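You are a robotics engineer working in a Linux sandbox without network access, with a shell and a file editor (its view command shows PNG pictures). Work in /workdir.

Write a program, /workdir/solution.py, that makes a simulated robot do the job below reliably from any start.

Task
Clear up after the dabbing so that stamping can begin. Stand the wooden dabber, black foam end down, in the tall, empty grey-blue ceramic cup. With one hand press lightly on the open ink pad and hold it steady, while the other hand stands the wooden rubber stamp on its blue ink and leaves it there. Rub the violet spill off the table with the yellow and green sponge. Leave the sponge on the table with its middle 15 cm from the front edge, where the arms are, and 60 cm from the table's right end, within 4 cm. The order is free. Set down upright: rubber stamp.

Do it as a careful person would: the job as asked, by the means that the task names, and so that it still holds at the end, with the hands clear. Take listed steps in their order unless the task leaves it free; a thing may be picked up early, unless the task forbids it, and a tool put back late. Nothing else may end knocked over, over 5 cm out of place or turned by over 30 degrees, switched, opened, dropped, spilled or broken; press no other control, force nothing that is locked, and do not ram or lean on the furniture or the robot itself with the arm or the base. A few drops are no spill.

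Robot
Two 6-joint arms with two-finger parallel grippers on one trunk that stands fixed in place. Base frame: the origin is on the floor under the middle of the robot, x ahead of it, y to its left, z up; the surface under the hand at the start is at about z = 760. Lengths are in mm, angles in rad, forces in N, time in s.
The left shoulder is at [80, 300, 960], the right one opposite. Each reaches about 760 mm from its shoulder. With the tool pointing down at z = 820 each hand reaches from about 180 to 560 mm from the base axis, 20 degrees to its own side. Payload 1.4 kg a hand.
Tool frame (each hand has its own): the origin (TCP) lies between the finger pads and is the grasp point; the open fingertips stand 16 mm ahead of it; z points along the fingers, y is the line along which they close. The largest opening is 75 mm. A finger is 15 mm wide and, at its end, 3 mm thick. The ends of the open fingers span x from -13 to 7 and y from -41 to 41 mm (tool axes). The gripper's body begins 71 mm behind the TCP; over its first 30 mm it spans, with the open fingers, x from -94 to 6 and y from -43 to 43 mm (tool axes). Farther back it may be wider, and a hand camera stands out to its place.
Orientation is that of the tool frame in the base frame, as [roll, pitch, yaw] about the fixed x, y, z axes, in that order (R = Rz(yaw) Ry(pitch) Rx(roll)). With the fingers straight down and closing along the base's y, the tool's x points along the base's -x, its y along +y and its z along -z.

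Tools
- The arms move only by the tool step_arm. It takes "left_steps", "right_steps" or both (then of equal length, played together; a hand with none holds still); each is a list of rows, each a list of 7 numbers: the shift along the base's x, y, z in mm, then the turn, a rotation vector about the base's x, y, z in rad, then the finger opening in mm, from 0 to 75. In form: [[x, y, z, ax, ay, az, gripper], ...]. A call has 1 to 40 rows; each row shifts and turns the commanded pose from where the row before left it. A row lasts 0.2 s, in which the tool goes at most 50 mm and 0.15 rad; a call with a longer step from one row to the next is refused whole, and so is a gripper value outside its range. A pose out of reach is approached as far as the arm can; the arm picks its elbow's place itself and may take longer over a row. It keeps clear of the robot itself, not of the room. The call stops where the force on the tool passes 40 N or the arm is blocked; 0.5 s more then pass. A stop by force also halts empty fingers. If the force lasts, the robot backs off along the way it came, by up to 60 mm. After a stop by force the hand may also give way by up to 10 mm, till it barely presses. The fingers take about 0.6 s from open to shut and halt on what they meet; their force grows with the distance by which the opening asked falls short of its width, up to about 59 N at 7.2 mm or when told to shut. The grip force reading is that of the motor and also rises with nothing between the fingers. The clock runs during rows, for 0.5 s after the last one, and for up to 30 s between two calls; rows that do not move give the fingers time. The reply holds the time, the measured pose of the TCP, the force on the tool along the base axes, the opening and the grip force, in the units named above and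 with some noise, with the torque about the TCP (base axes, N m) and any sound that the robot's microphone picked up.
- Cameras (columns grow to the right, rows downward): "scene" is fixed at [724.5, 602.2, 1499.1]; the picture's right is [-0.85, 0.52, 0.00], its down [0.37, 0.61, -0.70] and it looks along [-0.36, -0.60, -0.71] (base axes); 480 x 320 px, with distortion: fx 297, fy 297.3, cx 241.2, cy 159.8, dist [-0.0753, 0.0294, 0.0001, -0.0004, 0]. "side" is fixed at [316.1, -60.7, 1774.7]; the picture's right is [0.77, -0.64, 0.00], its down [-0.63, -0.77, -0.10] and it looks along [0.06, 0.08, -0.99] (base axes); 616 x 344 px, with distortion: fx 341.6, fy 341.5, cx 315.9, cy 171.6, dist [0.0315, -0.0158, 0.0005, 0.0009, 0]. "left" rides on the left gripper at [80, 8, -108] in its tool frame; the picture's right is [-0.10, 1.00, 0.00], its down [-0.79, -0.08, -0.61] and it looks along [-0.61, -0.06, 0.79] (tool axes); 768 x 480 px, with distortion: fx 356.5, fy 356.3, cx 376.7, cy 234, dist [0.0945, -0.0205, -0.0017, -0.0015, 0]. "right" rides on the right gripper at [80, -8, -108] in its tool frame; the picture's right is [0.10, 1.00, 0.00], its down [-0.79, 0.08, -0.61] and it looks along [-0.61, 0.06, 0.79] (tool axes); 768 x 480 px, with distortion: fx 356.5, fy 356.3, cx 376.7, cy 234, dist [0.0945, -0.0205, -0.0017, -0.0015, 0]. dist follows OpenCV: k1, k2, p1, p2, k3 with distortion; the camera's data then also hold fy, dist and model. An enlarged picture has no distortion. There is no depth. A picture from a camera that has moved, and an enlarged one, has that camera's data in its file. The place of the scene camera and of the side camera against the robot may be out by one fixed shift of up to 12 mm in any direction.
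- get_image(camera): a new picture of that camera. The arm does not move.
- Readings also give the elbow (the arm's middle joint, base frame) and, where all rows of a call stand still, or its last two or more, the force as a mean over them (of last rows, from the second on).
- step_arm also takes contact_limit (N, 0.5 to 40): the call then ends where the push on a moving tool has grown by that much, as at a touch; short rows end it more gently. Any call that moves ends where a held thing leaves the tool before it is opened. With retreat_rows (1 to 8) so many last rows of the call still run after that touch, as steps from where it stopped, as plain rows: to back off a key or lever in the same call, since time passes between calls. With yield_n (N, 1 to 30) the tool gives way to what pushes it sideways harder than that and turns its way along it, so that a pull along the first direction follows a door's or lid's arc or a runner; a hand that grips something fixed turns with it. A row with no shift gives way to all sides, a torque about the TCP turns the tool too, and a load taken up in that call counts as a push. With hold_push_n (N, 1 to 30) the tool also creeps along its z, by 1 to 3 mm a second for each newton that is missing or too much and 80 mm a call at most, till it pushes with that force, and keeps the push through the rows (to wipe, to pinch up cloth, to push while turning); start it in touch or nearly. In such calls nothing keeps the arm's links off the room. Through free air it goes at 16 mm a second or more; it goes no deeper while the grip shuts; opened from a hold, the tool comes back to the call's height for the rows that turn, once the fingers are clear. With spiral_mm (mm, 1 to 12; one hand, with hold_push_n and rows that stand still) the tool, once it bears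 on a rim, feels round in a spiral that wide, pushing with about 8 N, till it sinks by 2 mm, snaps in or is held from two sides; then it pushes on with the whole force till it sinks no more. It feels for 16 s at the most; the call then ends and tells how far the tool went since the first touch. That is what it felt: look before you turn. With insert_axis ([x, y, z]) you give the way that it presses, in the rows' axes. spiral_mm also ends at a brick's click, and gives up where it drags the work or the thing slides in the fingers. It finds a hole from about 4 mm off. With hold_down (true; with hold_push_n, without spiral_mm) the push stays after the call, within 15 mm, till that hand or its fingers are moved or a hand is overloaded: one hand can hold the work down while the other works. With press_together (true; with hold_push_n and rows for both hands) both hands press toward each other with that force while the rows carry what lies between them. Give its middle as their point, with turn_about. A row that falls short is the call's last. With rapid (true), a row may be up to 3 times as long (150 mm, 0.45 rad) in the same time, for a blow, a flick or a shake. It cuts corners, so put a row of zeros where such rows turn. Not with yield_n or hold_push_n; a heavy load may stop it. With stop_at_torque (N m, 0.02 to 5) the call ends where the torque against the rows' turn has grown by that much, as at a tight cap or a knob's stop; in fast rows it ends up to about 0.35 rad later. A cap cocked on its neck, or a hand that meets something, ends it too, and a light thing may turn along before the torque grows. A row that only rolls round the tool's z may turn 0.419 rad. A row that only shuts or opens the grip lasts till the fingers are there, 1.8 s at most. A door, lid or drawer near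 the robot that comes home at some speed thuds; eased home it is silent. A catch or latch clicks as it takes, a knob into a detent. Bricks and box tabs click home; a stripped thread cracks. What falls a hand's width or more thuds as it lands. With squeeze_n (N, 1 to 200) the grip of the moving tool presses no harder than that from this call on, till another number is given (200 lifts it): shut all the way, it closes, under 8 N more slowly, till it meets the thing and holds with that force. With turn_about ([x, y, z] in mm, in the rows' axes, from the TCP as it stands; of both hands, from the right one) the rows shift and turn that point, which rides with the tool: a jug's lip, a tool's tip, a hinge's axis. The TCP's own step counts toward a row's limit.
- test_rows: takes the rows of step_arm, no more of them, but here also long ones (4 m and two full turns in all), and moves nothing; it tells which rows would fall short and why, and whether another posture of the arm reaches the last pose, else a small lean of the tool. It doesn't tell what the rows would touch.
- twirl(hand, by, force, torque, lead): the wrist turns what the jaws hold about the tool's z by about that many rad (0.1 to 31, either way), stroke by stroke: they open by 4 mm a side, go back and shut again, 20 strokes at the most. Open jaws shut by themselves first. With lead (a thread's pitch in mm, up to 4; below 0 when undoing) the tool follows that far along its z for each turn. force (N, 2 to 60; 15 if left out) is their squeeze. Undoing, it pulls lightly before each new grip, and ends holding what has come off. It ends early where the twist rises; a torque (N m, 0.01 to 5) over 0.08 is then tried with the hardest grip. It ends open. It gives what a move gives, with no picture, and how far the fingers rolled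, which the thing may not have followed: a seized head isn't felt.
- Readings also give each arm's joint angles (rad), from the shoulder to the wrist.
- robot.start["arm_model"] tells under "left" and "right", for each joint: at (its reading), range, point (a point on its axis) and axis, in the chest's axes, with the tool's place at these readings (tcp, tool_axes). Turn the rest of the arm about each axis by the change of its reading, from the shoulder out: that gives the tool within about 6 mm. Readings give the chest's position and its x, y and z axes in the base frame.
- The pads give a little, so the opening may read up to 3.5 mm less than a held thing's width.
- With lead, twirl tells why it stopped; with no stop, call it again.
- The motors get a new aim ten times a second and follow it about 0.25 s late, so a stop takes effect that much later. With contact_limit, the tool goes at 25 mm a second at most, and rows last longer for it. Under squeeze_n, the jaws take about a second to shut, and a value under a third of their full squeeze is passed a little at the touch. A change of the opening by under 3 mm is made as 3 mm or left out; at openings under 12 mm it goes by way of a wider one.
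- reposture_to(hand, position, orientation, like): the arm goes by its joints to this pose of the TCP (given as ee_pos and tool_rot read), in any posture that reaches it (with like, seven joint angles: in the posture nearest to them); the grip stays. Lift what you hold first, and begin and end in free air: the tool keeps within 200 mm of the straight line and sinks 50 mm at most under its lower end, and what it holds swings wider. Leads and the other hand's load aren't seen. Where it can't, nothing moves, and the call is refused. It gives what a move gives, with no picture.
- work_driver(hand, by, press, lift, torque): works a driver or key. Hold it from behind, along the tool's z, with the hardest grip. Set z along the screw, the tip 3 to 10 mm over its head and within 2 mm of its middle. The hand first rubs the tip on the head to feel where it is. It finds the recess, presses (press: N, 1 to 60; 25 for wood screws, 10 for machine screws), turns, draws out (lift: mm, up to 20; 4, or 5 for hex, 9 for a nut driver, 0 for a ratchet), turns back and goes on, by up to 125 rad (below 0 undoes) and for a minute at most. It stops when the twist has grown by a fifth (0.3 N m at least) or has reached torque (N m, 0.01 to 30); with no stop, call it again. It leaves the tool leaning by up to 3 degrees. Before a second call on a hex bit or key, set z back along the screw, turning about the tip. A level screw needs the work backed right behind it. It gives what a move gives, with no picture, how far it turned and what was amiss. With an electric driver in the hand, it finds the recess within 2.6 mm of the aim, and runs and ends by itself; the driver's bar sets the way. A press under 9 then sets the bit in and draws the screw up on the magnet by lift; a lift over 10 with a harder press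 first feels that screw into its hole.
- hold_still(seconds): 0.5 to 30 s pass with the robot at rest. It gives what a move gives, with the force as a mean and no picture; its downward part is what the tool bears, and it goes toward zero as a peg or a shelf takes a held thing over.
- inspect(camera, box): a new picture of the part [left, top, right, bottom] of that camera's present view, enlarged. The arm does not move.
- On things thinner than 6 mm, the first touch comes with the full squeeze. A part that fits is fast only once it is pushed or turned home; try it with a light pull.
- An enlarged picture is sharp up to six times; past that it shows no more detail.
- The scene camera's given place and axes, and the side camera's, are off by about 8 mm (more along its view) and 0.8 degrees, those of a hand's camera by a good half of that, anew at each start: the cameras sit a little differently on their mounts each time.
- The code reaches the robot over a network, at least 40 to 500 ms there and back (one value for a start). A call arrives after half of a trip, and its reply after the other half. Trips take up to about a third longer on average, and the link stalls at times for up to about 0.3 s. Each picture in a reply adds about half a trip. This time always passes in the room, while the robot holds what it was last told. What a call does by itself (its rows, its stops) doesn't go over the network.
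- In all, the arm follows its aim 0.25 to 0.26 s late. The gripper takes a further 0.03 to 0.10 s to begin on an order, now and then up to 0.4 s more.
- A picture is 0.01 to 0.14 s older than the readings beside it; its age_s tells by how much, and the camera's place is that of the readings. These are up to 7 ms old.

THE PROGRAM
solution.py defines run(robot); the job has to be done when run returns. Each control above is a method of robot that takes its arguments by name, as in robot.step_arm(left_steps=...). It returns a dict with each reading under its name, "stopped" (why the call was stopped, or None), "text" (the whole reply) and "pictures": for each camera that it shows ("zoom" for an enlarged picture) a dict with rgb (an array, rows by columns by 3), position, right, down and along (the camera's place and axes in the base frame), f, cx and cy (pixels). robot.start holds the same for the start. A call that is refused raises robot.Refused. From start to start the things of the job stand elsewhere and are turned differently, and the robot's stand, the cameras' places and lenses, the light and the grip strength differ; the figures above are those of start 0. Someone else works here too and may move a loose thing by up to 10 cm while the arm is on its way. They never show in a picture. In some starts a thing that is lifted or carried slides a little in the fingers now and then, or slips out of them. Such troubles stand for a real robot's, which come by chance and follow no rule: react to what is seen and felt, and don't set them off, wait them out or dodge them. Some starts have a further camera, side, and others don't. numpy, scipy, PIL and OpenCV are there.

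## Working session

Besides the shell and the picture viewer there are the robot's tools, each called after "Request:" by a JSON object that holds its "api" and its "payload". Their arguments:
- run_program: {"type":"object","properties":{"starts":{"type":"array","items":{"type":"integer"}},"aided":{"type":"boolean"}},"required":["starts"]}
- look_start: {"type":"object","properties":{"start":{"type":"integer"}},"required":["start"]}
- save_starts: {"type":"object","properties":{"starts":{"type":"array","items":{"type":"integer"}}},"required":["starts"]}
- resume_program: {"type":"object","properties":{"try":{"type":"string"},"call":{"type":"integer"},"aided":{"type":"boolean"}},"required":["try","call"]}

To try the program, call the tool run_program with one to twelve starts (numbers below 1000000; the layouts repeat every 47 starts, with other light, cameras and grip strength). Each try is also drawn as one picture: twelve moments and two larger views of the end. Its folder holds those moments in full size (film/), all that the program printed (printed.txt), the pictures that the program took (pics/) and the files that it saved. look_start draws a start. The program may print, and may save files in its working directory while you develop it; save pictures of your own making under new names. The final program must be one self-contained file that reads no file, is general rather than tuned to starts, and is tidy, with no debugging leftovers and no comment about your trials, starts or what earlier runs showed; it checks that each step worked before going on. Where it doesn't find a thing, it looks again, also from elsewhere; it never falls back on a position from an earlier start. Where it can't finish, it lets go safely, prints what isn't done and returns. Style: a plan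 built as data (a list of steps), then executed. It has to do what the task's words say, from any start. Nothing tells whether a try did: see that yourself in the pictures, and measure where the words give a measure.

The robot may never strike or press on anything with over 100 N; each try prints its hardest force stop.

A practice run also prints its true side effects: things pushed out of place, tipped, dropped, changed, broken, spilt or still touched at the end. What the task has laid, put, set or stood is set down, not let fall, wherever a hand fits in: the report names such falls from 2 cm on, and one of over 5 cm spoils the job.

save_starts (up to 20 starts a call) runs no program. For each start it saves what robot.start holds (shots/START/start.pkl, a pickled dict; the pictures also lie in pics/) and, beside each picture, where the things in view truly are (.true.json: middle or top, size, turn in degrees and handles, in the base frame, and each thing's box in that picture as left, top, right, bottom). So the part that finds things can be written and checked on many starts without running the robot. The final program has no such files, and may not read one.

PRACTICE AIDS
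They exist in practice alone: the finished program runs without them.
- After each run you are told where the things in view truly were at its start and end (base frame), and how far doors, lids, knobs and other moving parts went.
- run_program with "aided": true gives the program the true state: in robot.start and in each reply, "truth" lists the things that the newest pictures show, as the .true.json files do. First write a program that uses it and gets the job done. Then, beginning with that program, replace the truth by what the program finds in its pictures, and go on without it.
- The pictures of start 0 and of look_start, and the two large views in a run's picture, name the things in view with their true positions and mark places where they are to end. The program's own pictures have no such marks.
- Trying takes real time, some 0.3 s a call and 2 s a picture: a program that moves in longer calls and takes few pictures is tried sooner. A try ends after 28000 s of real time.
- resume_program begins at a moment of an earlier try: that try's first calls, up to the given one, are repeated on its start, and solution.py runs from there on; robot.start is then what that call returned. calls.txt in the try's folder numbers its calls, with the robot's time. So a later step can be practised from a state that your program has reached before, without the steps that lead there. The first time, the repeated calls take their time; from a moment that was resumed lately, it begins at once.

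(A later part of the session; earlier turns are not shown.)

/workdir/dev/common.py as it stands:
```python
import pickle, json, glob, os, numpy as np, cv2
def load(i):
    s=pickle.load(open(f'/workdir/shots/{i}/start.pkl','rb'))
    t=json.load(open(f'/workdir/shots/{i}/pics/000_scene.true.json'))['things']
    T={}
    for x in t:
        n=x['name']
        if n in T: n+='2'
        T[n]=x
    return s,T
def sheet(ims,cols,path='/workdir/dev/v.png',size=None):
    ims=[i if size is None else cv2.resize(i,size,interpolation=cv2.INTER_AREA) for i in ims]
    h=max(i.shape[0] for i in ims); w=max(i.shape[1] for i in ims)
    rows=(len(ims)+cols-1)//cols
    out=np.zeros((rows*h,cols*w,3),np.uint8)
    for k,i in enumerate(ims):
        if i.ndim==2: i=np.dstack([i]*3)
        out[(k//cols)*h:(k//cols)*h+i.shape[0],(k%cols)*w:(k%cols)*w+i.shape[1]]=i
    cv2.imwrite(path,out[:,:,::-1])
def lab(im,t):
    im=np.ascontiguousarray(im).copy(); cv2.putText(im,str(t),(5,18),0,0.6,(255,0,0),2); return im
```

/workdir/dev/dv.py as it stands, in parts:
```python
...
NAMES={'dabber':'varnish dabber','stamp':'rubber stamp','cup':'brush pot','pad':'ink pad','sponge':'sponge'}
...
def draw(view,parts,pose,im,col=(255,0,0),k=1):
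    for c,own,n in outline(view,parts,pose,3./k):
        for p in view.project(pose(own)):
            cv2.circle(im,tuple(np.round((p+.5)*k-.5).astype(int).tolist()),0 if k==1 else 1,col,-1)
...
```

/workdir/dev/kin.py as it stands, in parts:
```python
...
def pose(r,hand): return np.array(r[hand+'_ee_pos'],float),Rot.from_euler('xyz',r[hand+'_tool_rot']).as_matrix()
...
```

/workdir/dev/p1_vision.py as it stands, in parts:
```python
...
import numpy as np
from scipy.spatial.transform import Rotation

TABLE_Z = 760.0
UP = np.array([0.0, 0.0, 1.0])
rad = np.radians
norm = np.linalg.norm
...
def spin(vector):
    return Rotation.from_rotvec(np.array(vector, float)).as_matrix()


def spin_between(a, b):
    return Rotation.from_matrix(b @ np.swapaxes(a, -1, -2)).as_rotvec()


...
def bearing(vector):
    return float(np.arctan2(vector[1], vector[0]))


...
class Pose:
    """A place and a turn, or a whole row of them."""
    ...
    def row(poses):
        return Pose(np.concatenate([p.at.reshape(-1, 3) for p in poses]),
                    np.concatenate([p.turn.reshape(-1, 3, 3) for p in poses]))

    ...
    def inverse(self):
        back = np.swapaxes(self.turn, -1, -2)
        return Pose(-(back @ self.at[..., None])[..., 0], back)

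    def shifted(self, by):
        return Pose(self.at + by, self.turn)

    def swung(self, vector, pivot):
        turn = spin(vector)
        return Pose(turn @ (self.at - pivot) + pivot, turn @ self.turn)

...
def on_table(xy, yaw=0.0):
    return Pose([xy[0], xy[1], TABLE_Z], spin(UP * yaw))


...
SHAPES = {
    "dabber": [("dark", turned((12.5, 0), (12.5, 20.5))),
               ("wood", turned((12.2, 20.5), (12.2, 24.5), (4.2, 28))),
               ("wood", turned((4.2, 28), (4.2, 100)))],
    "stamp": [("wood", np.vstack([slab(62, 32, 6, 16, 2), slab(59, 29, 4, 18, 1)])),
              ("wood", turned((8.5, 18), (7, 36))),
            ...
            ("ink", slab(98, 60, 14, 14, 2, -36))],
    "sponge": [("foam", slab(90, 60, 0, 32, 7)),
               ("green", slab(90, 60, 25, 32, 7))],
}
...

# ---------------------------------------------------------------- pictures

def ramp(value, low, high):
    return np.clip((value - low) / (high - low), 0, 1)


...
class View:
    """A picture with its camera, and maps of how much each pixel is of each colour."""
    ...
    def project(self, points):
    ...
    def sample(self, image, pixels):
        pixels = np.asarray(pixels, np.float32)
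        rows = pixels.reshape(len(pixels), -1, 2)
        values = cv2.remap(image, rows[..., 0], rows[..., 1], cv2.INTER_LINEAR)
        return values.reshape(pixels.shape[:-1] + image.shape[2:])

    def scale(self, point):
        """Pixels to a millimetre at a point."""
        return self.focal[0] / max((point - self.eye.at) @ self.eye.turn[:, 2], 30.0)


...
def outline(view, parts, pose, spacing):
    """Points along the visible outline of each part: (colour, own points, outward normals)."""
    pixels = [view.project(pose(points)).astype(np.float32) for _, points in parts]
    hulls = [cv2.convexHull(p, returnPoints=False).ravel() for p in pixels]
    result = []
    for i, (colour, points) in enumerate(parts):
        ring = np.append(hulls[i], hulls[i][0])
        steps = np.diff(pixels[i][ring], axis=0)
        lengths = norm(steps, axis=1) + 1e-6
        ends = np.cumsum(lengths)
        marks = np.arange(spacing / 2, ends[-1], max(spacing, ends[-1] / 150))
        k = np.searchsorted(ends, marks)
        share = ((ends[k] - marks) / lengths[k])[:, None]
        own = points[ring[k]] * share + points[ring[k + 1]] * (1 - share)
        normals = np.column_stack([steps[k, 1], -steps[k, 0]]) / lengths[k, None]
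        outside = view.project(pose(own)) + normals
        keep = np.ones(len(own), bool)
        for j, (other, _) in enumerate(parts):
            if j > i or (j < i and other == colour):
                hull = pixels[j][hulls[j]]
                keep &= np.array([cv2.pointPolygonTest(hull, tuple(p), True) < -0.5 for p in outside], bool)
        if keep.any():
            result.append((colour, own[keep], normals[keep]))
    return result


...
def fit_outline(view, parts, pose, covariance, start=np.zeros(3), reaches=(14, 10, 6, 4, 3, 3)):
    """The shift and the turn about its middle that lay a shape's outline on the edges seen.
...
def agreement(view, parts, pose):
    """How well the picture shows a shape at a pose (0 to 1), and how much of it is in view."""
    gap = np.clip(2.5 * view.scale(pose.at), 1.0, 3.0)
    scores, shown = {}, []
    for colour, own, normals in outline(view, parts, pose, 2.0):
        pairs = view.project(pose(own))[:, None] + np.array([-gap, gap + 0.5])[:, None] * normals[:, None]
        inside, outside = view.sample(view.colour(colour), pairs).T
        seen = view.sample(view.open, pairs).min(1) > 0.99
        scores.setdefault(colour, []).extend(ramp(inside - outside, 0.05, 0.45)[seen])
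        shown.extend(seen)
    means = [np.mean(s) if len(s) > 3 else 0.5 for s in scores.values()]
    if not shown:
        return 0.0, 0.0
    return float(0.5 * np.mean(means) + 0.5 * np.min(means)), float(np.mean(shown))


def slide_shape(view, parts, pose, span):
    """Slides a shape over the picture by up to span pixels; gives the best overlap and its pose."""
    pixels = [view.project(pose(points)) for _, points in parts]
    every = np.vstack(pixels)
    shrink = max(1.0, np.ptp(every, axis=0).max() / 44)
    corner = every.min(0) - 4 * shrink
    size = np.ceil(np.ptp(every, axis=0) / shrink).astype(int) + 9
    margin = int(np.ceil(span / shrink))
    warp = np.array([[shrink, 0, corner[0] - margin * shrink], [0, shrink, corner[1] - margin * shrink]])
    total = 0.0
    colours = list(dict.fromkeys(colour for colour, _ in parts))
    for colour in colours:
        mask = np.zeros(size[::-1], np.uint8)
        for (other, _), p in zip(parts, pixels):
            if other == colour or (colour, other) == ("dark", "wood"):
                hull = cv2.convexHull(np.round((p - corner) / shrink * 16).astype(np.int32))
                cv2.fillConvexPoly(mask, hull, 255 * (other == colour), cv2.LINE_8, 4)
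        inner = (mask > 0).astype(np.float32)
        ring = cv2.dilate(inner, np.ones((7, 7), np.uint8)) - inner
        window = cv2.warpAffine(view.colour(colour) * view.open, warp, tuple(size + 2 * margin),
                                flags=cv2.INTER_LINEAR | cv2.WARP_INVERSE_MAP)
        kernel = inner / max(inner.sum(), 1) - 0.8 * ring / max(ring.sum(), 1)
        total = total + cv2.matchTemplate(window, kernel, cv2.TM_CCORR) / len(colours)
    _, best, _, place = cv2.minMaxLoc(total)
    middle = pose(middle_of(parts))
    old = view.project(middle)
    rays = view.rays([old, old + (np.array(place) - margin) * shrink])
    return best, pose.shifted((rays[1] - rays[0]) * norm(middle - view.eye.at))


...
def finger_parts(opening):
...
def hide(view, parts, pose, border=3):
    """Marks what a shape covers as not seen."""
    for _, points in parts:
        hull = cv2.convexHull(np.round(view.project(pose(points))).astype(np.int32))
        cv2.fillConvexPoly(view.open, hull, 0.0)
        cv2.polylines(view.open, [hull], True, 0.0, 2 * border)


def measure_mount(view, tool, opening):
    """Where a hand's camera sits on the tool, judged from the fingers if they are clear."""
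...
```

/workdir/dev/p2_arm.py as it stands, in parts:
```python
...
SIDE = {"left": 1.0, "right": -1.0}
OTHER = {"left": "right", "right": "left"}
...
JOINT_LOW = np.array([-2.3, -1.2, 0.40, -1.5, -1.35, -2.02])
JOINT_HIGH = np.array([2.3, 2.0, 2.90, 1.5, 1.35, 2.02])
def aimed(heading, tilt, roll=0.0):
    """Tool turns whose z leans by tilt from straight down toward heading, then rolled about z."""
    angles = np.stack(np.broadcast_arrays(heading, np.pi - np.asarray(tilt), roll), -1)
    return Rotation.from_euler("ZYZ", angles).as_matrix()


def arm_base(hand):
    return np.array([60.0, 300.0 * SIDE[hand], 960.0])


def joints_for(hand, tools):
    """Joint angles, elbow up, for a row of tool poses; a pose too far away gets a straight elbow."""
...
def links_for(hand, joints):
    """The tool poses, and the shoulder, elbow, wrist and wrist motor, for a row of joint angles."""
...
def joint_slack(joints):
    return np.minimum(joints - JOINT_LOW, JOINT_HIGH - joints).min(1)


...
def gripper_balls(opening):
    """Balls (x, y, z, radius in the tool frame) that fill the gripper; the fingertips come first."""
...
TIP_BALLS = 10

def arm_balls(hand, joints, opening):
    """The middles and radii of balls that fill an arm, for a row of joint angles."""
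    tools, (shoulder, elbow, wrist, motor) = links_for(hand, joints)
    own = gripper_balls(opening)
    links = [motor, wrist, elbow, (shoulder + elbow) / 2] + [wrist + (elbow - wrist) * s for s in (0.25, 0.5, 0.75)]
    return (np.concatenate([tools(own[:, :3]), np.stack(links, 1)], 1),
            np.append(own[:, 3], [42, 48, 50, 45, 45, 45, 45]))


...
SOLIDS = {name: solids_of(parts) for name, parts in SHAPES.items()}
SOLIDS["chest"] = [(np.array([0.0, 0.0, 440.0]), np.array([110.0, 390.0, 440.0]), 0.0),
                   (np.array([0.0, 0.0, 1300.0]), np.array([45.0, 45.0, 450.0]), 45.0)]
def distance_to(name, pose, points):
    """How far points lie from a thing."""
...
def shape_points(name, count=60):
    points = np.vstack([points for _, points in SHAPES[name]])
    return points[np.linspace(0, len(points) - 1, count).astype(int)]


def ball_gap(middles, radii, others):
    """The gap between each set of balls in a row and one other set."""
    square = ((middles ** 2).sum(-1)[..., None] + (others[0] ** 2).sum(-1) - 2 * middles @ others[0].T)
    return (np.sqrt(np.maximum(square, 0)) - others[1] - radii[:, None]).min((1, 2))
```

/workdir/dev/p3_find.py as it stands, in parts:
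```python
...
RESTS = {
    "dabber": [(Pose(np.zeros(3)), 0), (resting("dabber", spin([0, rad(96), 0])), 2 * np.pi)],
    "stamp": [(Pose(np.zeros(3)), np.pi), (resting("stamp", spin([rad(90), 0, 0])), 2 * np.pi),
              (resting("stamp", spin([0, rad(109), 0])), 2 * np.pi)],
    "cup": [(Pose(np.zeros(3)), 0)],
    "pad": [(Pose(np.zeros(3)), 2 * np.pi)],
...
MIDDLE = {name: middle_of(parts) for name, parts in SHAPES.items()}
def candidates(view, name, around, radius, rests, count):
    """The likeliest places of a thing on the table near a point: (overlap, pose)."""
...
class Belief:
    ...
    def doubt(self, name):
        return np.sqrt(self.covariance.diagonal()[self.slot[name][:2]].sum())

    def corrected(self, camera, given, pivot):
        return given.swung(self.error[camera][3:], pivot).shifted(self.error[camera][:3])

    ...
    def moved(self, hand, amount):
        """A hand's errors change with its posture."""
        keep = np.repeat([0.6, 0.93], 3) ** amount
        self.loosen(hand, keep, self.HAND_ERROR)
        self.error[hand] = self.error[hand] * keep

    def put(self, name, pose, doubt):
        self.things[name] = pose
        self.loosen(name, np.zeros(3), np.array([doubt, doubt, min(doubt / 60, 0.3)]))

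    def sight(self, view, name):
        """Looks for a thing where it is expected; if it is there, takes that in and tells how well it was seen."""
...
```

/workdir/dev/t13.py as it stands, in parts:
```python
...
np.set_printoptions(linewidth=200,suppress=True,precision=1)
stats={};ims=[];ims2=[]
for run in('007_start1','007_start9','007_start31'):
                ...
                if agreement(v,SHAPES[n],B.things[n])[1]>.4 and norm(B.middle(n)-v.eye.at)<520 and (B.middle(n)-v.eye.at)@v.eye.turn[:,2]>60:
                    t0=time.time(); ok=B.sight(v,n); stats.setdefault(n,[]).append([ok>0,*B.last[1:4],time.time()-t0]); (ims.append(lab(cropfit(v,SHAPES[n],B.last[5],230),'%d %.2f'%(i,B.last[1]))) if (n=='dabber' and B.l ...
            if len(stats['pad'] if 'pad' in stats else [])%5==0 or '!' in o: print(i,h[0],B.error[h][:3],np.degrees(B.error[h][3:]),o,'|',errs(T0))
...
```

View /workdir/dev/v.png

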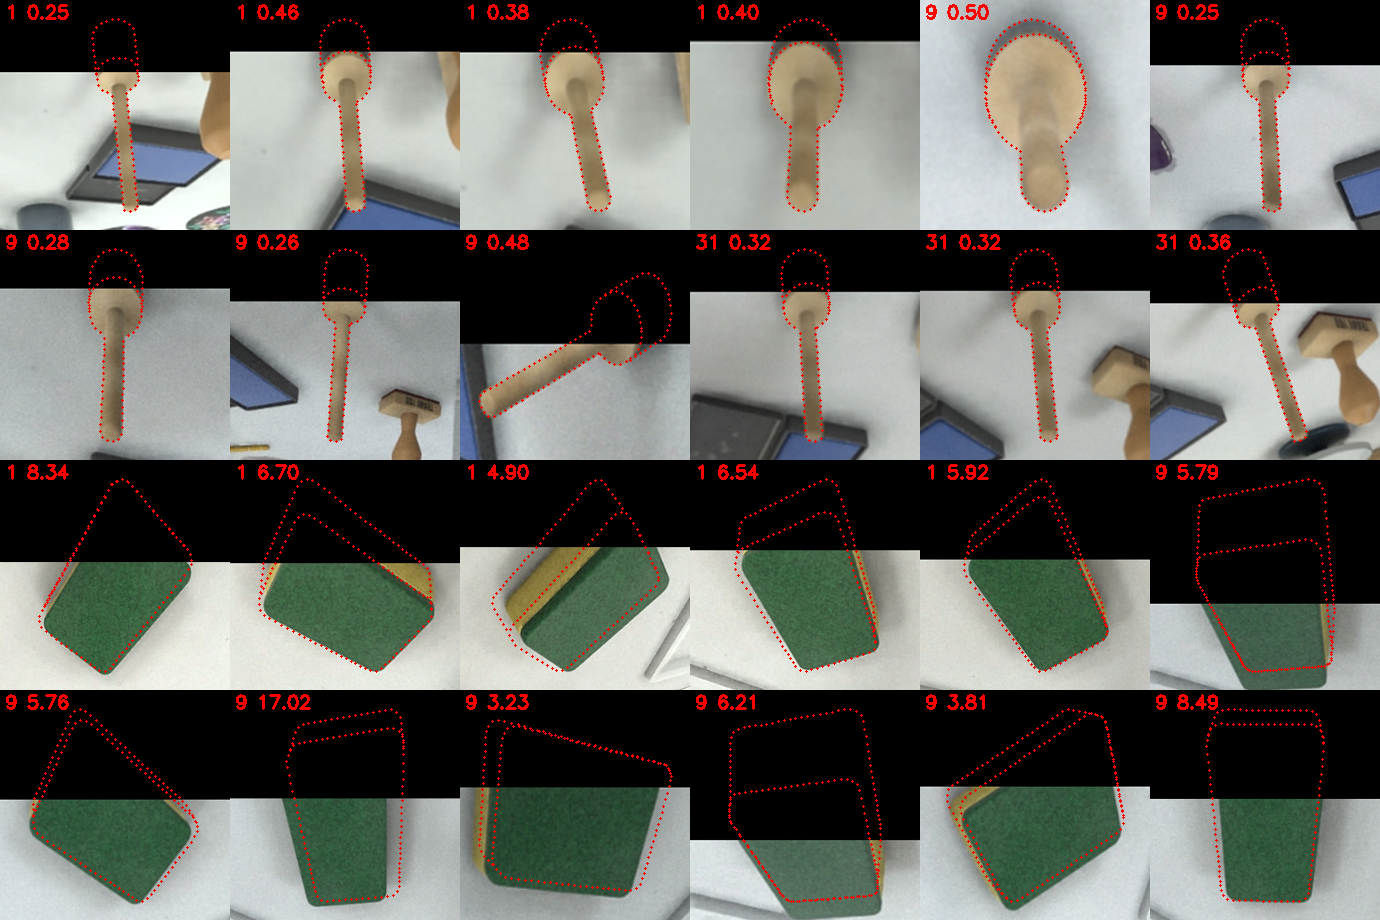

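```bash
cd /workdir/dev; python3 - <<'EOF'
s=open('p1_vision.py').read()
a=s.index('    scores, shown = {}, []'); b=s.index('def slide_shape')
s=s[:a]+'''    scores, shown = {}, {}
    for colour, own, normals in outline(view, parts, pose, 2.0):
        pairs = view.project(pose(own))[:, None] + np.array([-gap, gap + 0.5])[:, None] * normals[:, None]
        inside, outside = view.sample(view.colour(colour), pairs).T
        seen = view.sample(view.open, pairs).min(1) > 0.99
        scores.setdefault(colour, []).extend(ramp(inside - outside, 0.05, 0.45)[seen])
        shown.setdefault(colour, []).extend(seen)
    means = [np.mean(scores[colour]) for colour in scores if np.mean(shown[colour]) > 0.3]
    if not means:
        return 0.0, 0.0
    return float(0.5 * np.mean(means) + 0.5 * np.min(means)), float(np.concatenate(list(shown.values())).mean())


'''+s[b:]
open('p1_vision.py','w').write(s)
EOF
for d in "90 60 32 25 7" "93 63 32 25 7" "94 63 32 25 9" "92 62 32 25 7" "93 63 30 23 7" "93 63 34 27 7" "95 64 32 25 7"; do set -- $d; sed "s/^stats={}/stats={}; SHAPES['sponge']=[('foam',slab($1,$2,0,$3,$5)),('green',slab($1,$2,$4,$3,$5))]/" t12.py > t13.py; echo $d; python3 t13.py | tail -5 | grep -E "sponge|dabber"; done
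```

```text
90 60 32 25 7
dabber 68 0.8970588235294118 [0.47, 0.62, 0.82] [1.  3.1] 0.018582214327419504
sponge 32 1.0 [0.99, 1.0, 1.0] [5.5 9.4] 0.01871073991060257
93 63 32 25 7
dabber 67 0.8955223880597015 [0.47, 0.62, 0.81] [0.9 3. ] 0.017559631546931482
sponge 32 1.0 [1.0, 1.0, 1.0] [1.3 5.7] 0.017278648912906647
94 63 32 25 9
dabber 67 0.8955223880597015 [0.47, 0.62, 0.81] [0.9 3. ] 0.017825301013775725
sponge 32 1.0 [0.99, 1.0, 1.0] [1.5 5.4] 0.016932591795921326
92 62 32 25 7
dabber 68 0.8970588235294118 [0.47, 0.62, 0.82] [1.  2.9] 0.017367033397450167
sponge 32 1.0 [1.0, 1.0, 1.0] [2.3 5.1] 0.0177411288022995
93 63 30 23 7
dabber 68 0.8970588235294118 [0.47, 0.62, 0.82] [0.9 2.9] 0.01714792672325583
sponge 32 1.0 [0.98, 1.0, 1.0] [2.3 5.4] 0.01702117919921875
93 63 34 27 7
dabber 68 0.8970588235294118 [0.47, 0.62, 0.82] [0.9 2.9] 0.018005602500017953
sponge 32 1.0 [0.99, 1.0, 1.0] [3.4 8.7] 0.0180324986577034
95 64 32 25 7
dabber 67 0.8955223880597015 [0.47, 0.62, 0.81] [0.9 3. ] 0.0182669411844282
sponge 32 1.0 [1.0, 1.0, 1.0] [1.3 6.5] 0.018179312348365784
```

```bash
cd /workdir/dev; sed -i 's/slab(90, 60, 0, 32, 7)/slab(93.5, 63, 0, 32, 8)/; s/slab(90, 60, 25, 32, 7)/slab(93.5, 63, 25, 32, 8)/' p1_vision.py; sed -e "s|; o+=' %s%s%.2f/%d'|; (ims.append(lab(cropfit(v,SHAPES[n],B.things[n],230),'%d %.2f'%(i,B.last[1]))) or ims2.append(cropfit(type('V',(),dict(rgb=np.dstack([(v.colour('dark')*255).astype('u1')]*3),project=staticmethod(v.project)))(),SHAPES[n],B.things[n],230)) if (n=='dabber' and B.last[1]<.56 and len(ims)<6) else None); o+=' %s%s%.2f/%d'|" -e "s/^stats={}/stats={};ims=[];ims2=[]/" t12.py > t13.py; echo "sheet(ims+ims2,6)" >> t13.py; python3 t13.py | tail -5
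```

```text
pad 91 1.0 [0.81, 0.93, 0.98] [1.6 4.1] 0.023648199144300525
stamp 66 1.0 [0.88, 0.93, 0.98] [2.5 6.2] 0.019159042473995323
dabber 68 0.8970588235294118 [0.47, 0.62, 0.82] [0.9 2.9] 0.018340258037342745
cup 77 0.987012987012987 [0.6, 0.7, 0.77] [1.  2.5] 0.016872217128803203
sponge 32 1.0 [1.0, 1.0, 1.0] [1.4 5.8] 0.018290378153324127
```

View /workdir/dev/v.png

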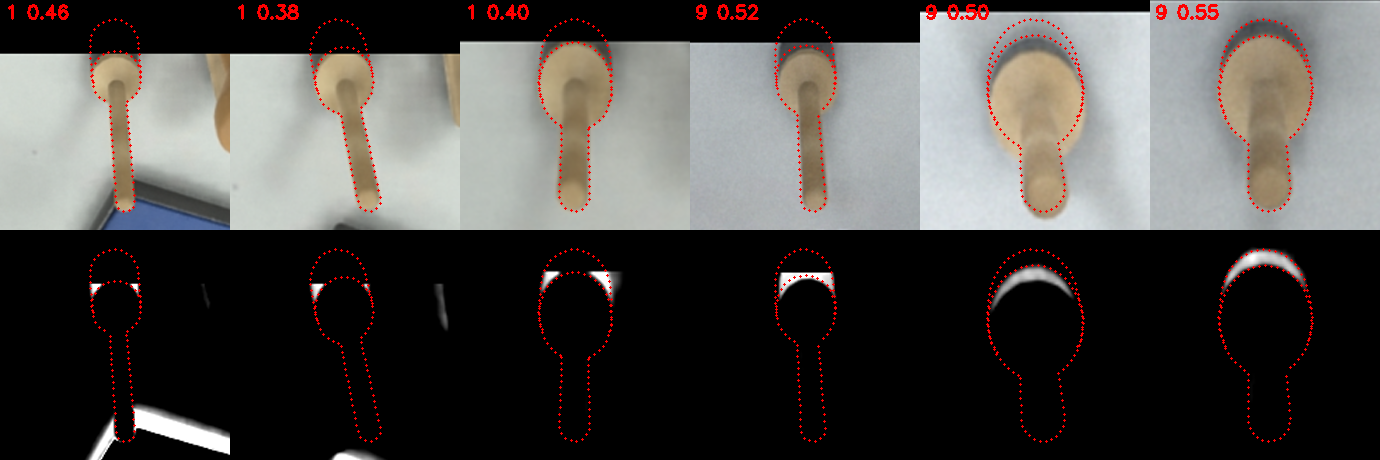

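```bash
cd /workdir/dev; python3 - <<'EOF'
s=open('p1_vision.py').read()
old=s[s.index('        outside = view.project(pose(own)) + normals\n'):s.index('        if keep.any():')]
new='''        edge = view.project(pose(own))
        keep = np.ones(len(own), bool)
        for j, (other, _) in enumerate(parts):
            if j > i or (j < i and other == colour):
                hull = pixels[j][hulls[j]]
                probes = edge + normals * (1 if other == colour else -2)
                keep &= np.array([cv2.pointPolygonTest(hull, tuple(p), True) < -0.5 for p in probes], bool)
'''
s=s.replace(old,new)
open('p1_vision.py','w').write(s)
EOF
python3 t12.py | grep -E "scene|side|^[a-z]" | cut -c1-40 | paste - - - -
```

```text
1 scene dabber [0.95, 1.0, 1.74] 	1 scene stamp [0.85, 1.0, 2.78] 	1 scene cup [0.86, 1.0, 0.27] 	1 scene pad [0.74, 1.0, 1.63] 
1 scene sponge [1.0, 1.0, 2.86]  da[3 1]	1 side dabber [0.94, 1.0, 1.22] 	1 side stamp [0.96, 1.0, 2.93] 	1 side cup [0.62, 1.0, 1.82] 
1 side pad [0.82, 0.98, 1.36] 	1 side sponge [1.0, 1.0, 2.01]  da[-6 -1	9 scene dabber [0.99, 1.0, 0.91] 	9 scene stamp [0.87, 1.0, 1.2] 
9 scene cup [0.75, 1.0, 0.36] 	9 scene pad [0.87, 1.0, 2.22] 	9 scene sponge [1.0, 1.0, 0.74]  da[-10 	9 side dabber [0.89, 1.0, 0.52] 
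9 side stamp [0.82, 1.0, 4.5] 	9 side cup [0.65, 1.0, 0.09] 	9 side pad [0.8, 1.0, 1.64] 	9 side sponge [1.0, 1.0, 0.48]  da[-4  3
31 scene dabber [0.98, 1.0, 1.18] 	31 scene stamp [0.99, 1.0, 2.33] 	31 scene cup [0.64, 1.0, 0.66] 	31 scene pad [0.79, 1.0, 0.1] 
31 scene sponge [1.0, 1.0, 1.78]  da[ 0 	31 side dabber [0.95, 1.0, 0.23] 	31 side stamp [0.93, 1.0, 2.15] 	31 side cup [0.96, 1.0, 1.94] 
31 side pad [0.91, 1.0, 8.74] 	31 side sponge [1.0, 1.0, 2.58]  da[ 2 -	pad 91 1.0 [0.81, 0.93, 0.98] [1.7 4.1] 	stamp 66 1.0 [0.88, 0.93, 0.98] [2.5 6.2
dabber 67 1.0 [0.8, 0.95, 1.0] [0.9 3.1]	cup 77 0.974025974025974 [0.58, 0.67, 0.	sponge 32 1.0 [1.0, 1.0, 1.0] [1.4 5.5] 	
```

```bash
cd /workdir/dev; python3 - <<'EOF'
s=open('p1_vision.py').read()
s=s.replace("import Rotation\n","import Rotation, Slerp\n")
open('p1_vision.py','w').write(s)
s=open('p2_arm.py').read()
s=s.replace('''def arm_balls(hand, joints, opening):
    """The middles and radii of balls that fill an arm, for a row of joint angles."""
    tools, (shoulder, elbow, wrist, motor) = links_for(hand, joints)
''','''def arm_balls(hand, joints, tools, opening):
    """The middles and radii of balls that fill an arm, for a row of joint angles and tool poses."""
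    shoulder, elbow, wrist, motor = links_for(hand, joints)[1]
''')
open('p2_arm.py','w').write(s)
EOF
cat > p4_rig.py <<'EOF'
from p3_find import *


# ---------------------------------------------------------------- moving the arms

class Setback(Exception):
    """A move or a check did not go as planned."""


def straight(start, goal):
    return Pose.row([start, goal])


class Arms:
    """The two arms: where they truly are, what they can reach without touching anything, and their moves."""

    def __init__(self, robot, belief):
        self.robot, self.belief, self.readings = robot, belief, robot.start
        self.opening = dict.fromkeys(SIDE, 75.0)
        self.held = {}

    def width(self, hand):
        return float(self.readings[hand + "_grip_width"])

    def reading(self, hand):
        return Pose(self.readings[hand + "_ee_pos"],
                    Rotation.from_euler("xyz", self.readings[hand + "_tool_rot"]).as_matrix())

    def as_true(self, hand, tools):
        error = self.belief.error[hand]
        return Pose(tools.at + error[:3], spin(error[3:]) @ tools.turn)

    def as_read(self, hand, tools):
        error = self.belief.error[hand]
        return Pose(tools.at - error[:3], spin(-error[3:]) @ tools.turn)

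    def tool(self, hand):
        return self.as_true(hand, self.reading(hand))

    def joints(self, hand, tools):
        return joints_for(hand, self.as_read(hand, tools))

    def balls(self, hand, tools=None, opening=None):
        """Balls that fill an arm as it stands, or in all of some poses."""
        tools = Pose.row([self.tool(hand)]) if tools is None else tools
        middles, radii = arm_balls(hand, self.joints(hand, tools), tools,
                                   self.width(hand) if opening is None else opening)
        return middles.reshape(-1, 3), np.tile(radii, len(tools))

    def standing(self, but=()):
        carried = [name for name, _ in self.held.values()]
        return {name: pose for name, pose in self.belief.things.items() if name not in (*but, *carried)}

    def clearance(self, hand, joints, tools, opening, but=(), other=None):
        """How near an arm and its load come to anything, the fingertips to the table excepted."""
        middles, radii = arm_balls(hand, joints, tools, opening)
        gaps = [(middles[:, TIP_BALLS:, 2] - radii[TIP_BALLS:]).min(1) - TABLE_Z + 6,
                (distance_to("stand", Pose(np.zeros(3)), middles[:, :-5]) - radii[:-5]).min(1),
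                ball_gap(middles, radii, other or self.balls(OTHER[hand])) - 5]
        if hand in self.held:
            name, grip = self.held[hand]
            load = tools(grip(shape_points(name)))
            middles, radii = np.concatenate([middles, load], 1), np.append(radii, np.zeros(load.shape[1]))
        for name, pose in self.standing(but).items():
            gap = (distance_to(name, pose, middles) - radii).min(1)
            gaps.append(gap * 30 / (30 + max(self.belief.doubt(name) - 5, 0)))
        return np.min(gaps, 0)

    def ease(self, hand, tools, opening, but=(), other=None):
        """For each tool pose: 1 if it is well in reach and clear of everything, down to 0 if it won't do."""
        joints = self.joints(hand, tools)
        ease = ramp(joint_slack(joints), 0.0, 0.25) ** 0.7
        for part in np.array_split(np.flatnonzero(ease), 1 + np.count_nonzero(ease) // 400):
            if len(part):
                gap = self.clearance(hand, joints[part], tools[part], opening, but, other)
                ease[part] = np.minimum(ease[part], ramp(gap, 3, 35))
        return ease

    def send(self, hand, rows, **options):
        """Plays rows of shifts and turns, and tells why they were stopped."""
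        rows = [[*map(float, row), float(self.opening[hand])] for row in rows]
        for first in range(0, len(rows), 40):
            self.readings = self.robot.step_arm(**{hand + "_steps": rows[first:first + 40]}, **options)
            if self.readings["stopped"]:
                break
        return self.readings["stopped"]

    def rows(self, hand, path, pace):
        """Rows that follow a row of poses at so many millimetres each."""
        path = self.as_read(hand, path)
        effort = np.maximum(norm(np.diff(path.at, axis=0), axis=1),
                            300 * norm(spin_between(path.turn[:-1], path.turn[1:]), axis=1))
        marks = np.append(0, np.cumsum(effort / pace + 1e-6))
        times = np.linspace(0, marks[-1], int(np.ceil(marks[-1])) + 1)
        places = np.column_stack([np.interp(times, marks, axis) for axis in path.at.T])
        turns = Slerp(marks, Rotation.from_matrix(path.turn))(times).as_matrix()
        return np.hstack([np.diff(places, axis=0), spin_between(turns[:-1], turns[1:])])

    def follow(self, hand, path, pace):
        stopped = self.send(hand, self.rows(hand, path, pace))
        if stopped:
            raise Setback(f"the {hand} arm was stopped: {stopped}")

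    def arrive(self, hand, goal, within=2.0, pace=15):
        """Goes straight to a pose, and makes up for what the soft joints leave undone."""
        for _ in range(5):
            tool = self.tool(hand)
            if norm(goal.at - tool.at) < within and norm(spin_between(tool.turn, goal.turn)) < 0.015 * within:
                return
            self.follow(hand, straight(tool, goal), pace)
        if norm(goal.at - self.tool(hand).at) > within + 8:
            raise Setback(f"the {hand} hand does not get to its place")

    def route(self, hand, goal, but):
        """A way through the air: straight in the joints, with the arm raised at either end as far as needed."""
        ends = self.joints(hand, Pose.row([self.tool(hand), goal]))
        raises = [np.array([0, -up - back, 1.3 * back, up - 0.3 * back, 0, 0])
                  for up, back in [(0, 0), (0.1, 0), (0.22, 0), (0.4, 0), (0.15, 0.4), (0.4, 0.5)]]
        shares = np.linspace(0, 1, 37)
        best = (np.inf, None, None)
        for first in raises:
            for last in raises:
                vias = np.clip(ends + [first, last], JOINT_LOW, JOINT_HIGH)
                joints = np.column_stack([np.interp(shares, [0, 0.2, 0.8, 1], angles)
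                                          for angles in np.array([ends[0], *vias, ends[1]]).T])
                tools = self.as_true(hand, links_for(hand, joints)[0])
                run = np.append(0, np.cumsum(norm(np.diff(tools.at, axis=0), axis=1)))
                flat = np.append(0, np.cumsum(norm(np.diff(tools.at[:, :2], axis=0), axis=1)))
                gap = self.clearance(hand, joints, tools, self.width(hand), but)
                high = tools(gripper_balls(0)[:, :3])[..., 2].min(1) - TABLE_Z
                want_gap = np.minimum(gap[0] + 0.3 * run, gap[-1] + 0.3 * (run[-1] - run)).clip(None, 40)
                want_high = np.minimum(high[0] + 0.8 * flat, high[-1] + 0.8 * (flat[-1] - flat)).clip(None, 125)
                cost = run[-1] + 40 * (want_gap - gap).max() + 8 * (want_high - high).max()
                if cost < best[0]:
                    best = (cost, tools, gap.min() - min(gap[0], gap[-1], 8))
        if best[2] < -4:
            raise Setback(f"no clear way for the {hand} arm")
        return best[1]

    def travel(self, hand, goal, within=12.0, but=()):
        self.follow(hand, self.route(hand, goal, but), 24 if hand in self.held else 34)
        self.arrive(hand, goal, within)

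    def park(self, hand):
        rest = Pose([260, 330 * SIDE[hand], 970], aimed(0, 0))
        if norm(self.tool(hand).at - rest.at) > 30:
            self.travel(hand, rest, 25)

    def grip(self, hand, opening, rows=3, **options):
        """Moves the fingers evenly to an opening."""
        steps = [[0.0] * 6 + [float(width)] for width in np.linspace(self.width(hand), opening, rows + 1)[1:].clip(0, 75)]
        self.readings = self.robot.step_arm(**{hand + "_steps": steps}, **options)
        self.opening[hand] = opening
EOF
sed -i 's/SOLIDS\["chest"\]/SOLIDS["stand"]/' p2_arm.py
cat > p5_eyes.py <<'EOF'
from p4_rig import *


# ---------------------------------------------------------------- looking

WORK_AREA = np.array([500.0, 60.0, TABLE_Z])


class Eyes:
    """The cameras: they keep the belief up to date."""

    def __init__(self, robot, belief, arms):
        self.robot, self.belief, self.arms = robot, belief, arms
        pictures = robot.start["pictures"]
        self.fixed = [camera for camera in ("scene", "side") if camera in pictures]
        self.mount = {hand: measure_mount(View(hand, pictures[hand]), arms.reading(hand), arms.width(hand))
                      for hand in SIDE}
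        self.looked_from = {hand: arms.reading(hand) for hand in SIDE}

    def prepared(self, view):
        """Corrects a view's camera, and marks what the arms cover."""
        view.eye = self.belief.corrected(view.camera, view.given, view.pivot)
        for hand in SIDE:
            if hand != view.camera:
                for middle, radius in zip(*self.arms.balls(hand)):
                    if (middle - view.eye.at) @ view.eye.turn[:, 2] > 50:
                        cv2.circle(view.open, np.round(view.project(middle)).astype(int).tolist(),
                                   int((radius + 4) * view.scale(middle)), 0.0, -1)
        return view

    def view(self, camera):
        view = View(camera, self.robot.get_image(camera=camera)["pictures"][camera])
        if camera in SIDE:
            tool, before = self.arms.reading(camera), self.looked_from[camera]
            self.belief.moved(camera, min(1.5, 0.05 + norm(tool.at - before.at) / 300
                                          + norm(spin_between(tool.turn, before.turn)) / 0.8))
            self.looked_from[camera] = tool
            view.eye, view.given, view.pivot = tool * self.mount[camera], tool * self.mount[camera], tool.at
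            hide(view, finger_parts(self.arms.width(camera)), tool)
            view.open[int(0.7 * view.size[1]):] = 0
        return self.prepared(view)

    def zoom(self, whole, point):
        half = max(110 * whole.scale(point), 20)
        middle = np.clip(whole.project(point), half, whole.size - half)
        reply = self.robot.inspect(camera=whole.camera, box=[int(b) for b in (*(middle - half), *(middle + half))])
        return self.prepared(View(whole.camera, reply["pictures"]["zoom"], whole.white))

    def search(self, view, name, around, radius, rests, enlarge=False):
        """Searches a view for a thing whose place is not known; tells how well it was seen."""
        for overlap, pose in candidates(view, name, around, radius, rests, 3):
            if overlap < 0.3:
                break
            closer = self.zoom(view, pose(MIDDLE[name])) if enlarge else view
            saved = self.belief.covariance.copy(), dict(self.belief.things)
            self.belief.put(name, pose, 25)
            seen = self.belief.sight(closer, name)
            if seen > 0.45:
                return seen
            self.belief.covariance, self.belief.things = saved
        return 0.0

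    def survey(self, names, fallen=False):
        """Finds things with the fixed cameras; gives those that were not found."""
        missing = list(names)
        for camera in self.fixed:
            whole = self.view(camera)
            for name in names:
                if name in missing:
                    if self.search(whole, name, WORK_AREA, 560, RESTS[name][:None if fallen else 1], True):
                        missing.remove(name)
                else:
                    self.belief.sight(whole, name)
                whole.eye = self.belief.corrected(camera, whole.given, whole.pivot)
        return missing

    def check_load(self, view):
        """Measures how a thing sits in the fingers, and marks what it covers."""
        hand = view.camera
        name, grip = self.arms.held[hand]
        parts, tool = SHAPES[name], self.arms.tool(hand)
        pose = tool * grip
        effect = np.kron(np.eye(2), tool.turn)
        effect[:3, 3:] = np.cross(tool.turn.T, pose(MIDDLE[name]) - tool.at).T
        covariance = effect @ np.diag([5, 1, 5, 0.04, 0.2, 0.04]) ** 2 @ effect.T + np.diag([0.5] * 3 + [0.01] * 3) ** 2
        tries = [pose.swung(tool.turn[:, 1] * swing, tool.at) for swing in (0, -0.25, 0.25)]
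        fits = [fit_outline(view, parts, start, covariance, reaches=(24, 16, 10, 6, 4, 3, 3))[2] for start in tries]
        score, pose = max(((agreement(view, parts, fit)[0] - 0.02 * k, fit) for k, fit in enumerate(fits)),
                          key=lambda item: item[0])
        self.last_load = score, pose
        if score > 0.6:
            self.arms.held[hand] = name, tool.inverse() * pose
        hide(view, parts, tool * self.arms.held[hand][1])
        return score > 0.6

    def look(self, hand, name=None):
        """Takes in all that a hand's camera shows; tells how well it shows the named thing."""
        view, seen = self.view(hand), 0.0
        if hand in self.arms.held:
            self.check_load(view)
        for other, pose in self.arms.standing().items():
            offset = self.belief.middle(other) - view.eye.at
            if other != name and norm(offset) < 520 and offset @ view.eye.turn[:, 2] > 80:
                if agreement(view, SHAPES[other], pose)[1] > 0.6:
                    self.belief.sight(view, other)
        if name:
            seen = self.belief.sight(view, name)
            if not seen:
                around = on_table(self.belief.middle(name)).at
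                seen = (self.search(view, name, around, 145, RESTS[name][:1])
                        or self.search(view, name, around, 145, RESTS[name][1:]))
        self.last_view = view
        return seen

    def lookout(self, hand, points, near=None, avoid=(), but=()):
        """A pose from which a hand's camera sees some points well, if possible close to another pose."""
        middle, mount = points.mean(0), self.mount[hand]
        toward = bearing(middle - arm_base(hand))
        turns = [aimed(toward + rad(heading), rad(tilt)) for heading in range(-60, 61, 20) for tilt in range(-10, 61, 12)]
        if near is not None:
            turns += [near.turn @ spin([0, rad(less), 0]) for less in (0, 10, 20, 30)]
        sights = np.array([away * spin([-rad(side), 0, 0]) @ spin([0, -rad(up), 0]) @ UP for away in (170, 215, 265, 320)
                           for side in (-20, 0, 20) for up in (13, 20, 26)])
        turns = np.array(turns)[:, None]
        tools = Pose.row([Pose(middle - (turns @ (sights + mount.at)[..., None])[..., 0], turns)])
        local = tools.inverse()(points) - mount.at
        up, side = np.arctan2(-local[..., 0], local[..., 2]), np.arctan2(local[..., 1], local[..., 2])
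        shown = ramp(up, rad(3), rad(8)) * ramp(up, rad(40), rad(30)) * ramp(np.abs(side), rad(42), rad(34))
        low = tools.at[:, 2] < TABLE_Z + 70
        ease = np.where((shown.mean(1) > 0.4) & ~low, 1.0, 0.0)
        ease[ease > 0] = self.arms.ease(hand, tools[ease > 0], self.arms.opening[hand])
        if not ease.any():
            raise Setback(f"the {hand} hand cannot get a view")
        tools, shown, ease = tools[ease > 0], shown[ease > 0], ease[ease > 0]
        eyes = tools(mount.at)
        rays = points[None, :, None] + (eyes[:, None, None] - points[None, :, None]) * np.linspace(0.05, 0.7, 9)[:, None]
        gaps = [distance_to(name, pose, rays) for name, pose in self.arms.standing(but).items()]
        if hand in self.arms.held:
            name, grip = self.arms.held[hand]
            gaps.append(distance_to(name, grip, (rays - tools.at[:, None, None]) @ tools.turn[:, None]))
        gaps.append(ball_gap(rays.reshape(-1, 1, 3), np.zeros(1), self.arms.balls(OTHER[hand])).reshape(rays.shape[:3]))
        shown = shown * ramp(np.min(gaps, (0, 3)), 2, 12)
        away = norm(eyes - middle, axis=1)
        score = 3 * shown.mean(1) + 1.5 * ease - away / 400 + 1.5 * ramp((eyes[:, 2] - middle[2]) / away, 0.2, 0.6)
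        if near is not None:
            score -= 0.7 * norm(spin_between(tools.turn, near.turn), axis=1) + norm(tools.at - near.at, axis=1) / 300
        for pose in avoid:
            score -= ramp(norm(eyes - pose(mount.at), axis=1), 160, 40)
        return tools[int(np.argmax(score))]

    def locate(self, hand, name, near=None):
        """Brings a hand's camera to a thing and measures its place, from several sides if need be."""
        tried = []
        for attempt in range(4):
            before = self.belief.middle(name)
            points = self.belief.things[name](shape_points(name, 12))
            tried.append(self.lookout(hand, points, None if attempt > 1 else near, tried, [name]))
            self.arms.travel(hand, tried[-1])
            seen = self.look(hand, name)
            shift = self.belief.middle(name) - before
            if seen and norm(shift) > 45:
                tried, near = [], near and near.shifted(shift)
            elif seen > 0.4:
                return
            elif attempt > 0:
                self.arms.park(hand)
                self.survey([name], fallen=True)
        raise Setback(f"the {name} is not seen")
EOF
```

```text
(no output)
```

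```bash
cd /workdir/dev; sed -i 's/tried, near = \[\], near and near.shifted(shift)/tried, near = [], None if near is None else near.shifted(shift)/' p5_eyes.py
cat > p6_handle.py <<'EOF'
from p5_eyes import *


# ---------------------------------------------------------------- taking and setting down

def grasps_at(height, headings, tilts, liked):
    """Tool poses on a thing's upright axis, and how little each is liked."""
    heading, tilt = (rad(x).ravel() for x in np.meshgrid(headings, tilts))
    turns = aimed(heading, tilt)
    return Pose(height * UP + turns @ [3.0, 0, 0], turns), 0.25 * np.abs(tilt - rad(liked))


GRASPS = {"dabber": grasps_at(88, range(0, 360, 10), range(-70, 81, 10), 40),
          "stamp": grasps_at(61, range(0, 360, 10), range(-60, 67, 7), 30),
          "sponge": grasps_at(23, (0, 180), range(-40, 41, 5), 10)}
# Finger opening to take a thing and to leave it, squeeze, and the openings at which it is held.
GRIPS = {"dabber": (46, 30, 35, (3, 13)), "stamp": (66, 60, 35, (22, 35)), "sponge": (75, 75, 20, (25, 64))}


def backed_off(tools):
    """The poses from which the fingers go round a thing, and to which they leave it."""
    return tools.shifted(-40 * tools.turn[..., 2] + 22 * UP)


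def pairs(poses, grasps):
    return Pose.row([Pose(poses.at[:, None], poses.turn[:, None]) * grasps])


class Handler:
    """Takes things and sets them down."""

    def __init__(self, belief, arms, eyes):
        self.belief, self.arms, self.eyes = belief, arms, eyes

    def ease(self, hand, name, poses, grasps, rise=40, but=()):
        """A table of how easily a thing at each pose is taken or left with each grasp."""
        tools = pairs(poses, grasps)
        ease = np.where(np.abs(tools.turn[:, 2, 1]) < 0.3, 1.0, 0.0)
        for stage in (tools, tools.shifted(rise * UP), backed_off(tools)):
            if ease.any():
                ease[ease > 0] = np.minimum(ease[ease > 0],
                                            self.arms.ease(hand, stage[ease > 0], GRIPS[name][0], (name, *but)))
        return ease.reshape(len(poses), len(grasps))

    def plan(self, name, goals, hands, rise, but):
        """The best hand and grasp with which to bring a thing to one of some poses: (ease, hand, grasp, goal)."""
        grasps, dislike = GRASPS[name]
        options = []
        for hand in hands:
            take = self.ease(hand, name, Pose.row([self.belief.things[name]]), grasps)[0]
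            usable = np.flatnonzero(take)
            if len(usable):
                leave = self.ease(hand, name, goals, grasps[usable], rise, but)
                ease = np.minimum(take[usable], leave)
                score = np.where(ease > 0, ease + 0.15 * (take[usable] + leave) - dislike[usable], -9)
                goal, grasp = np.unravel_index(np.argmax(score), score.shape)
                options.append((score.max(), ease[goal, grasp], hand, grasps[usable[grasp]], goals[goal]))
        return max(options, key=lambda option: option[0])[1:] if options else (0, None, None, None)

    def take(self, hand, name, grasp):
        """Takes a thing that the hand has just looked at, and lifts it."""
        arms, things = self.arms, self.belief.things
        wide, _, squeeze, (thinnest, thickest) = GRIPS[name]
        arms.opening[hand] = wide
        before = self.belief.middle(name)
        arms.travel(hand, backed_off(things[name] * grasp), 3.0)
        if not self.eyes.look(hand, name) or norm(self.belief.middle(name) - before) > 15:
            return False
        arms.arrive(hand, backed_off(things[name] * grasp), 3.0)
        arms.arrive(hand, things[name] * grasp, 2.0, 10)
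        arms.grip(hand, 0, 5, squeeze_n=squeeze)
        if not thinnest < arms.width(hand) < thickest:
            raise Setback(f"the fingers missed the {name}")
        tool = arms.tool(hand)
        grip = tool.inverse() * things[name]
        arms.held[hand] = name, grip.shifted([0, -grip(grasp.at)[1], 0])
        arms.arrive(hand, tool.shifted(40 * UP), 12, 10)
        return True

    def set_down(self, hand, goal, rise, but=()):
        arms = self.arms
        name, grip = arms.held[hand]
        tool = goal * grip.inverse()
        arms.travel(hand, tool.shifted(rise * UP), 3.0)
        arms.arrive(hand, tool.shifted(10 * UP), 2.0, 10)
        arms.arrive(hand, tool.shifted(-1 * UP), 2.0, 4)
        arms.grip(hand, GRIPS[name][1], 4)
        del arms.held[hand]
        self.belief.put(name, goal, 5)
        arms.arrive(hand, backed_off(arms.tool(hand)), 12, 10)
EOF
cat > devlog.py <<'EOF'
# development only: logs what the program sees and does against the truth
import sys,time; sys.path.insert(0,'/workdir/dev')
import numpy as np, cv2
from dv import NAMES, truepose, draw
np.set_printoptions(linewidth=200,suppress=True,precision=1)
class Spy:
    def __init__(s,robot,G):
        s.robot=robot; s.start=robot.start; s.Refused=robot.Refused; s.truth={}; s.f=open('log.txt','w'); s.n=0; s.G=G; s.t=0; s.note(robot.start); s.k=0
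    def say(s,*a): print('%6.1f #%d'%(s.t,s.n),*a,file=s.f,flush=True)
    def note(s,r):
        s.t=r.get('time',s.t)
        for t in r.get('truth') or []:
            if 'centre' in t: s.truth[t['name']]=t
    def __getattr__(s,name):
        f=getattr(s.robot,name)
        def call(**k):
            r=f(**k); s.n+=1; s.note(r)
            if name in('step_arm','hold_still'):
                for h in('left','right'):
                    if h+'_steps' in k or name=='hold_still':
                        R=np.array(k.get(h+'_steps',[[0]*7]))
                        s.say(' ',h[0],len(R),R[:,:3].sum(0),'->',np.array(r[h+'_ee_pos']),'F',np.array(r[h+'_ft_force']),'w',r[h+'_grip_width'],r[h+'_grip_force'],{a:b for a,b in k.items() if 'steps' not in a} or '',r['stopped'] or '', r['text'][-300:] if 'sound' in r['text'].lower() or 'hear' in r['text'].lower() else '')
            return r
        return call
def attach(G,spy):
    Eyes,Belief=G['Eyes'],G['Belief']; SH=G['SHAPES']
    sight=Belief.sight
    def sight2(s,view,name):
        r=sight(s,view,name); o=''
        t=spy.truth.get(NAMES[name])
        if t: o='err %s tilt %s'%((s.middle(name)-t['centre']),t.get('tilt'))
        spy.say('    sight',view.camera,name,'OK' if r else 'NO',np.round(s.last[1:4],2).tolist(),s.last[4][:3],o); return r
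    Belief.sight=sight2
    look=Eyes.look
    def look2(s,hand,name=None):
        s.last_load=None; r=look(s,hand,name); v=s.last_view; im=v.rgb.copy(); im[v.open<.5]//=2
        for n,p in s.arms.standing().items():
            if (s.belief.middle(n)-v.eye.at)@v.eye.turn[:,2]>60: draw(v,SH[n],p,im)
        o=''
        if s.last_load and hand in s.arms.held:
            n,g=s.arms.held[hand]; draw(v,SH[n],s.last_load[1],im,(0,255,0)); p=s.arms.tool(hand)*g; t=spy.truth.get(NAMES[n])
            o='load %.2f at %s axis %s'%(s.last_load[0],g.at,g.turn[:,2]*100)+(' err %s'%(p(G['MIDDLE'][n])-t['centre']) if t else '')
        spy.k+=1; cv2.putText(im,'%d %s %s %.2f'%(spy.k,hand,name,r),(5,470),0,1,(255,255,0),2); cv2.imwrite('look%02d.jpg'%spy.k,im[:,:,::-1])
        spy.say('look',spy.k,hand,name,'%.2f'%r,'cam',s.belief.error[hand][:3],np.degrees(s.belief.error[hand][3:]),o); return r
    Eyes.look=look2
EOF
cat > /workdir/solution.py <<'EOF'
import sys; sys.path.insert(0,'/workdir/dev')
from p6_handle import *
import devlog
def run(robot):
    robot=devlog.Spy(robot,globals()); devlog.attach(globals(),robot); say=robot.say
    B=Belief(); arms=Arms(robot,B); eyes=Eyes(robot,B,arms); H=Handler(B,arms,eyes)
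    for h in SIDE: arms.arrive(h,arms.tool(h).shifted(70*UP),25,30); arms.park(h)
    say('missing',eyes.survey(list(SHAPES)))
    def goals(): return Pose.row([on_table(B.things['cup'].at,y).shifted(9*UP) for y in rad(np.arange(0,360,10))])
    e,hand,g,goal=H.plan('dabber',goals(),list(SIDE),115,['cup']); say('plan',e,hand,g.turn[:,2]*100)
    arms.opening[hand]=46
    eyes.locate(hand,'dabber',B.things['dabber']*g)
    e,hand,g,goal=H.plan('dabber',goals(),[hand],115,['cup']); say('plan',e,hand,g.turn[:,2]*100)
    assert H.take(hand,'dabber',g)
    eyes.look(hand)
    eyes.locate(hand,'cup',(goal*g).shifted(115*UP))
    H.set_down(hand,on_table(B.things['cup'].at,goal.yaw).shifted(9*UP),115)
    eyes.look(hand,'cup')
    arms.park(hand)
    def goals(): return Pose.row([B.things['pad']*Pose([0,-36,14],spin(UP*y)) for y in (0,np.pi)])
    e,hand,g,goal=H.plan('stamp',goals(),['left'],40,['pad']); say('plan',e,hand,g.turn[:,2]*100)
    arms.opening[hand]=66
    eyes.locate(hand,'stamp',B.things['stamp']*g)
    e,hand,g,goal=H.plan('stamp',goals(),[hand],40,['pad']); say('plan',e,hand,g.turn[:,2]*100)
    assert H.take(hand,'stamp',g)
    eyes.look(hand)
    eyes.locate(hand,'pad',(goal*g).shifted(40*UP))
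    goal=max([goals()[k] for k in (0,1)],key=lambda p:p.turn[:,0]@goal.turn[:,0])
    H.set_down(hand,goal,40)
    eyes.look(hand,'stamp')
    arms.park(hand)
    hand='right'
    e,hand,g,goal=H.plan('sponge',Pose.row([B.things['sponge']]),[hand],40,[]); say('plan',e,hand,g.turn[:,2]*100)
    arms.opening[hand]=75
    eyes.locate(hand,'sponge',B.things['sponge']*g)
    say(H.take(hand,'sponge',g))
    eyes.look(hand)
EOF
```

```text
(no output)
```

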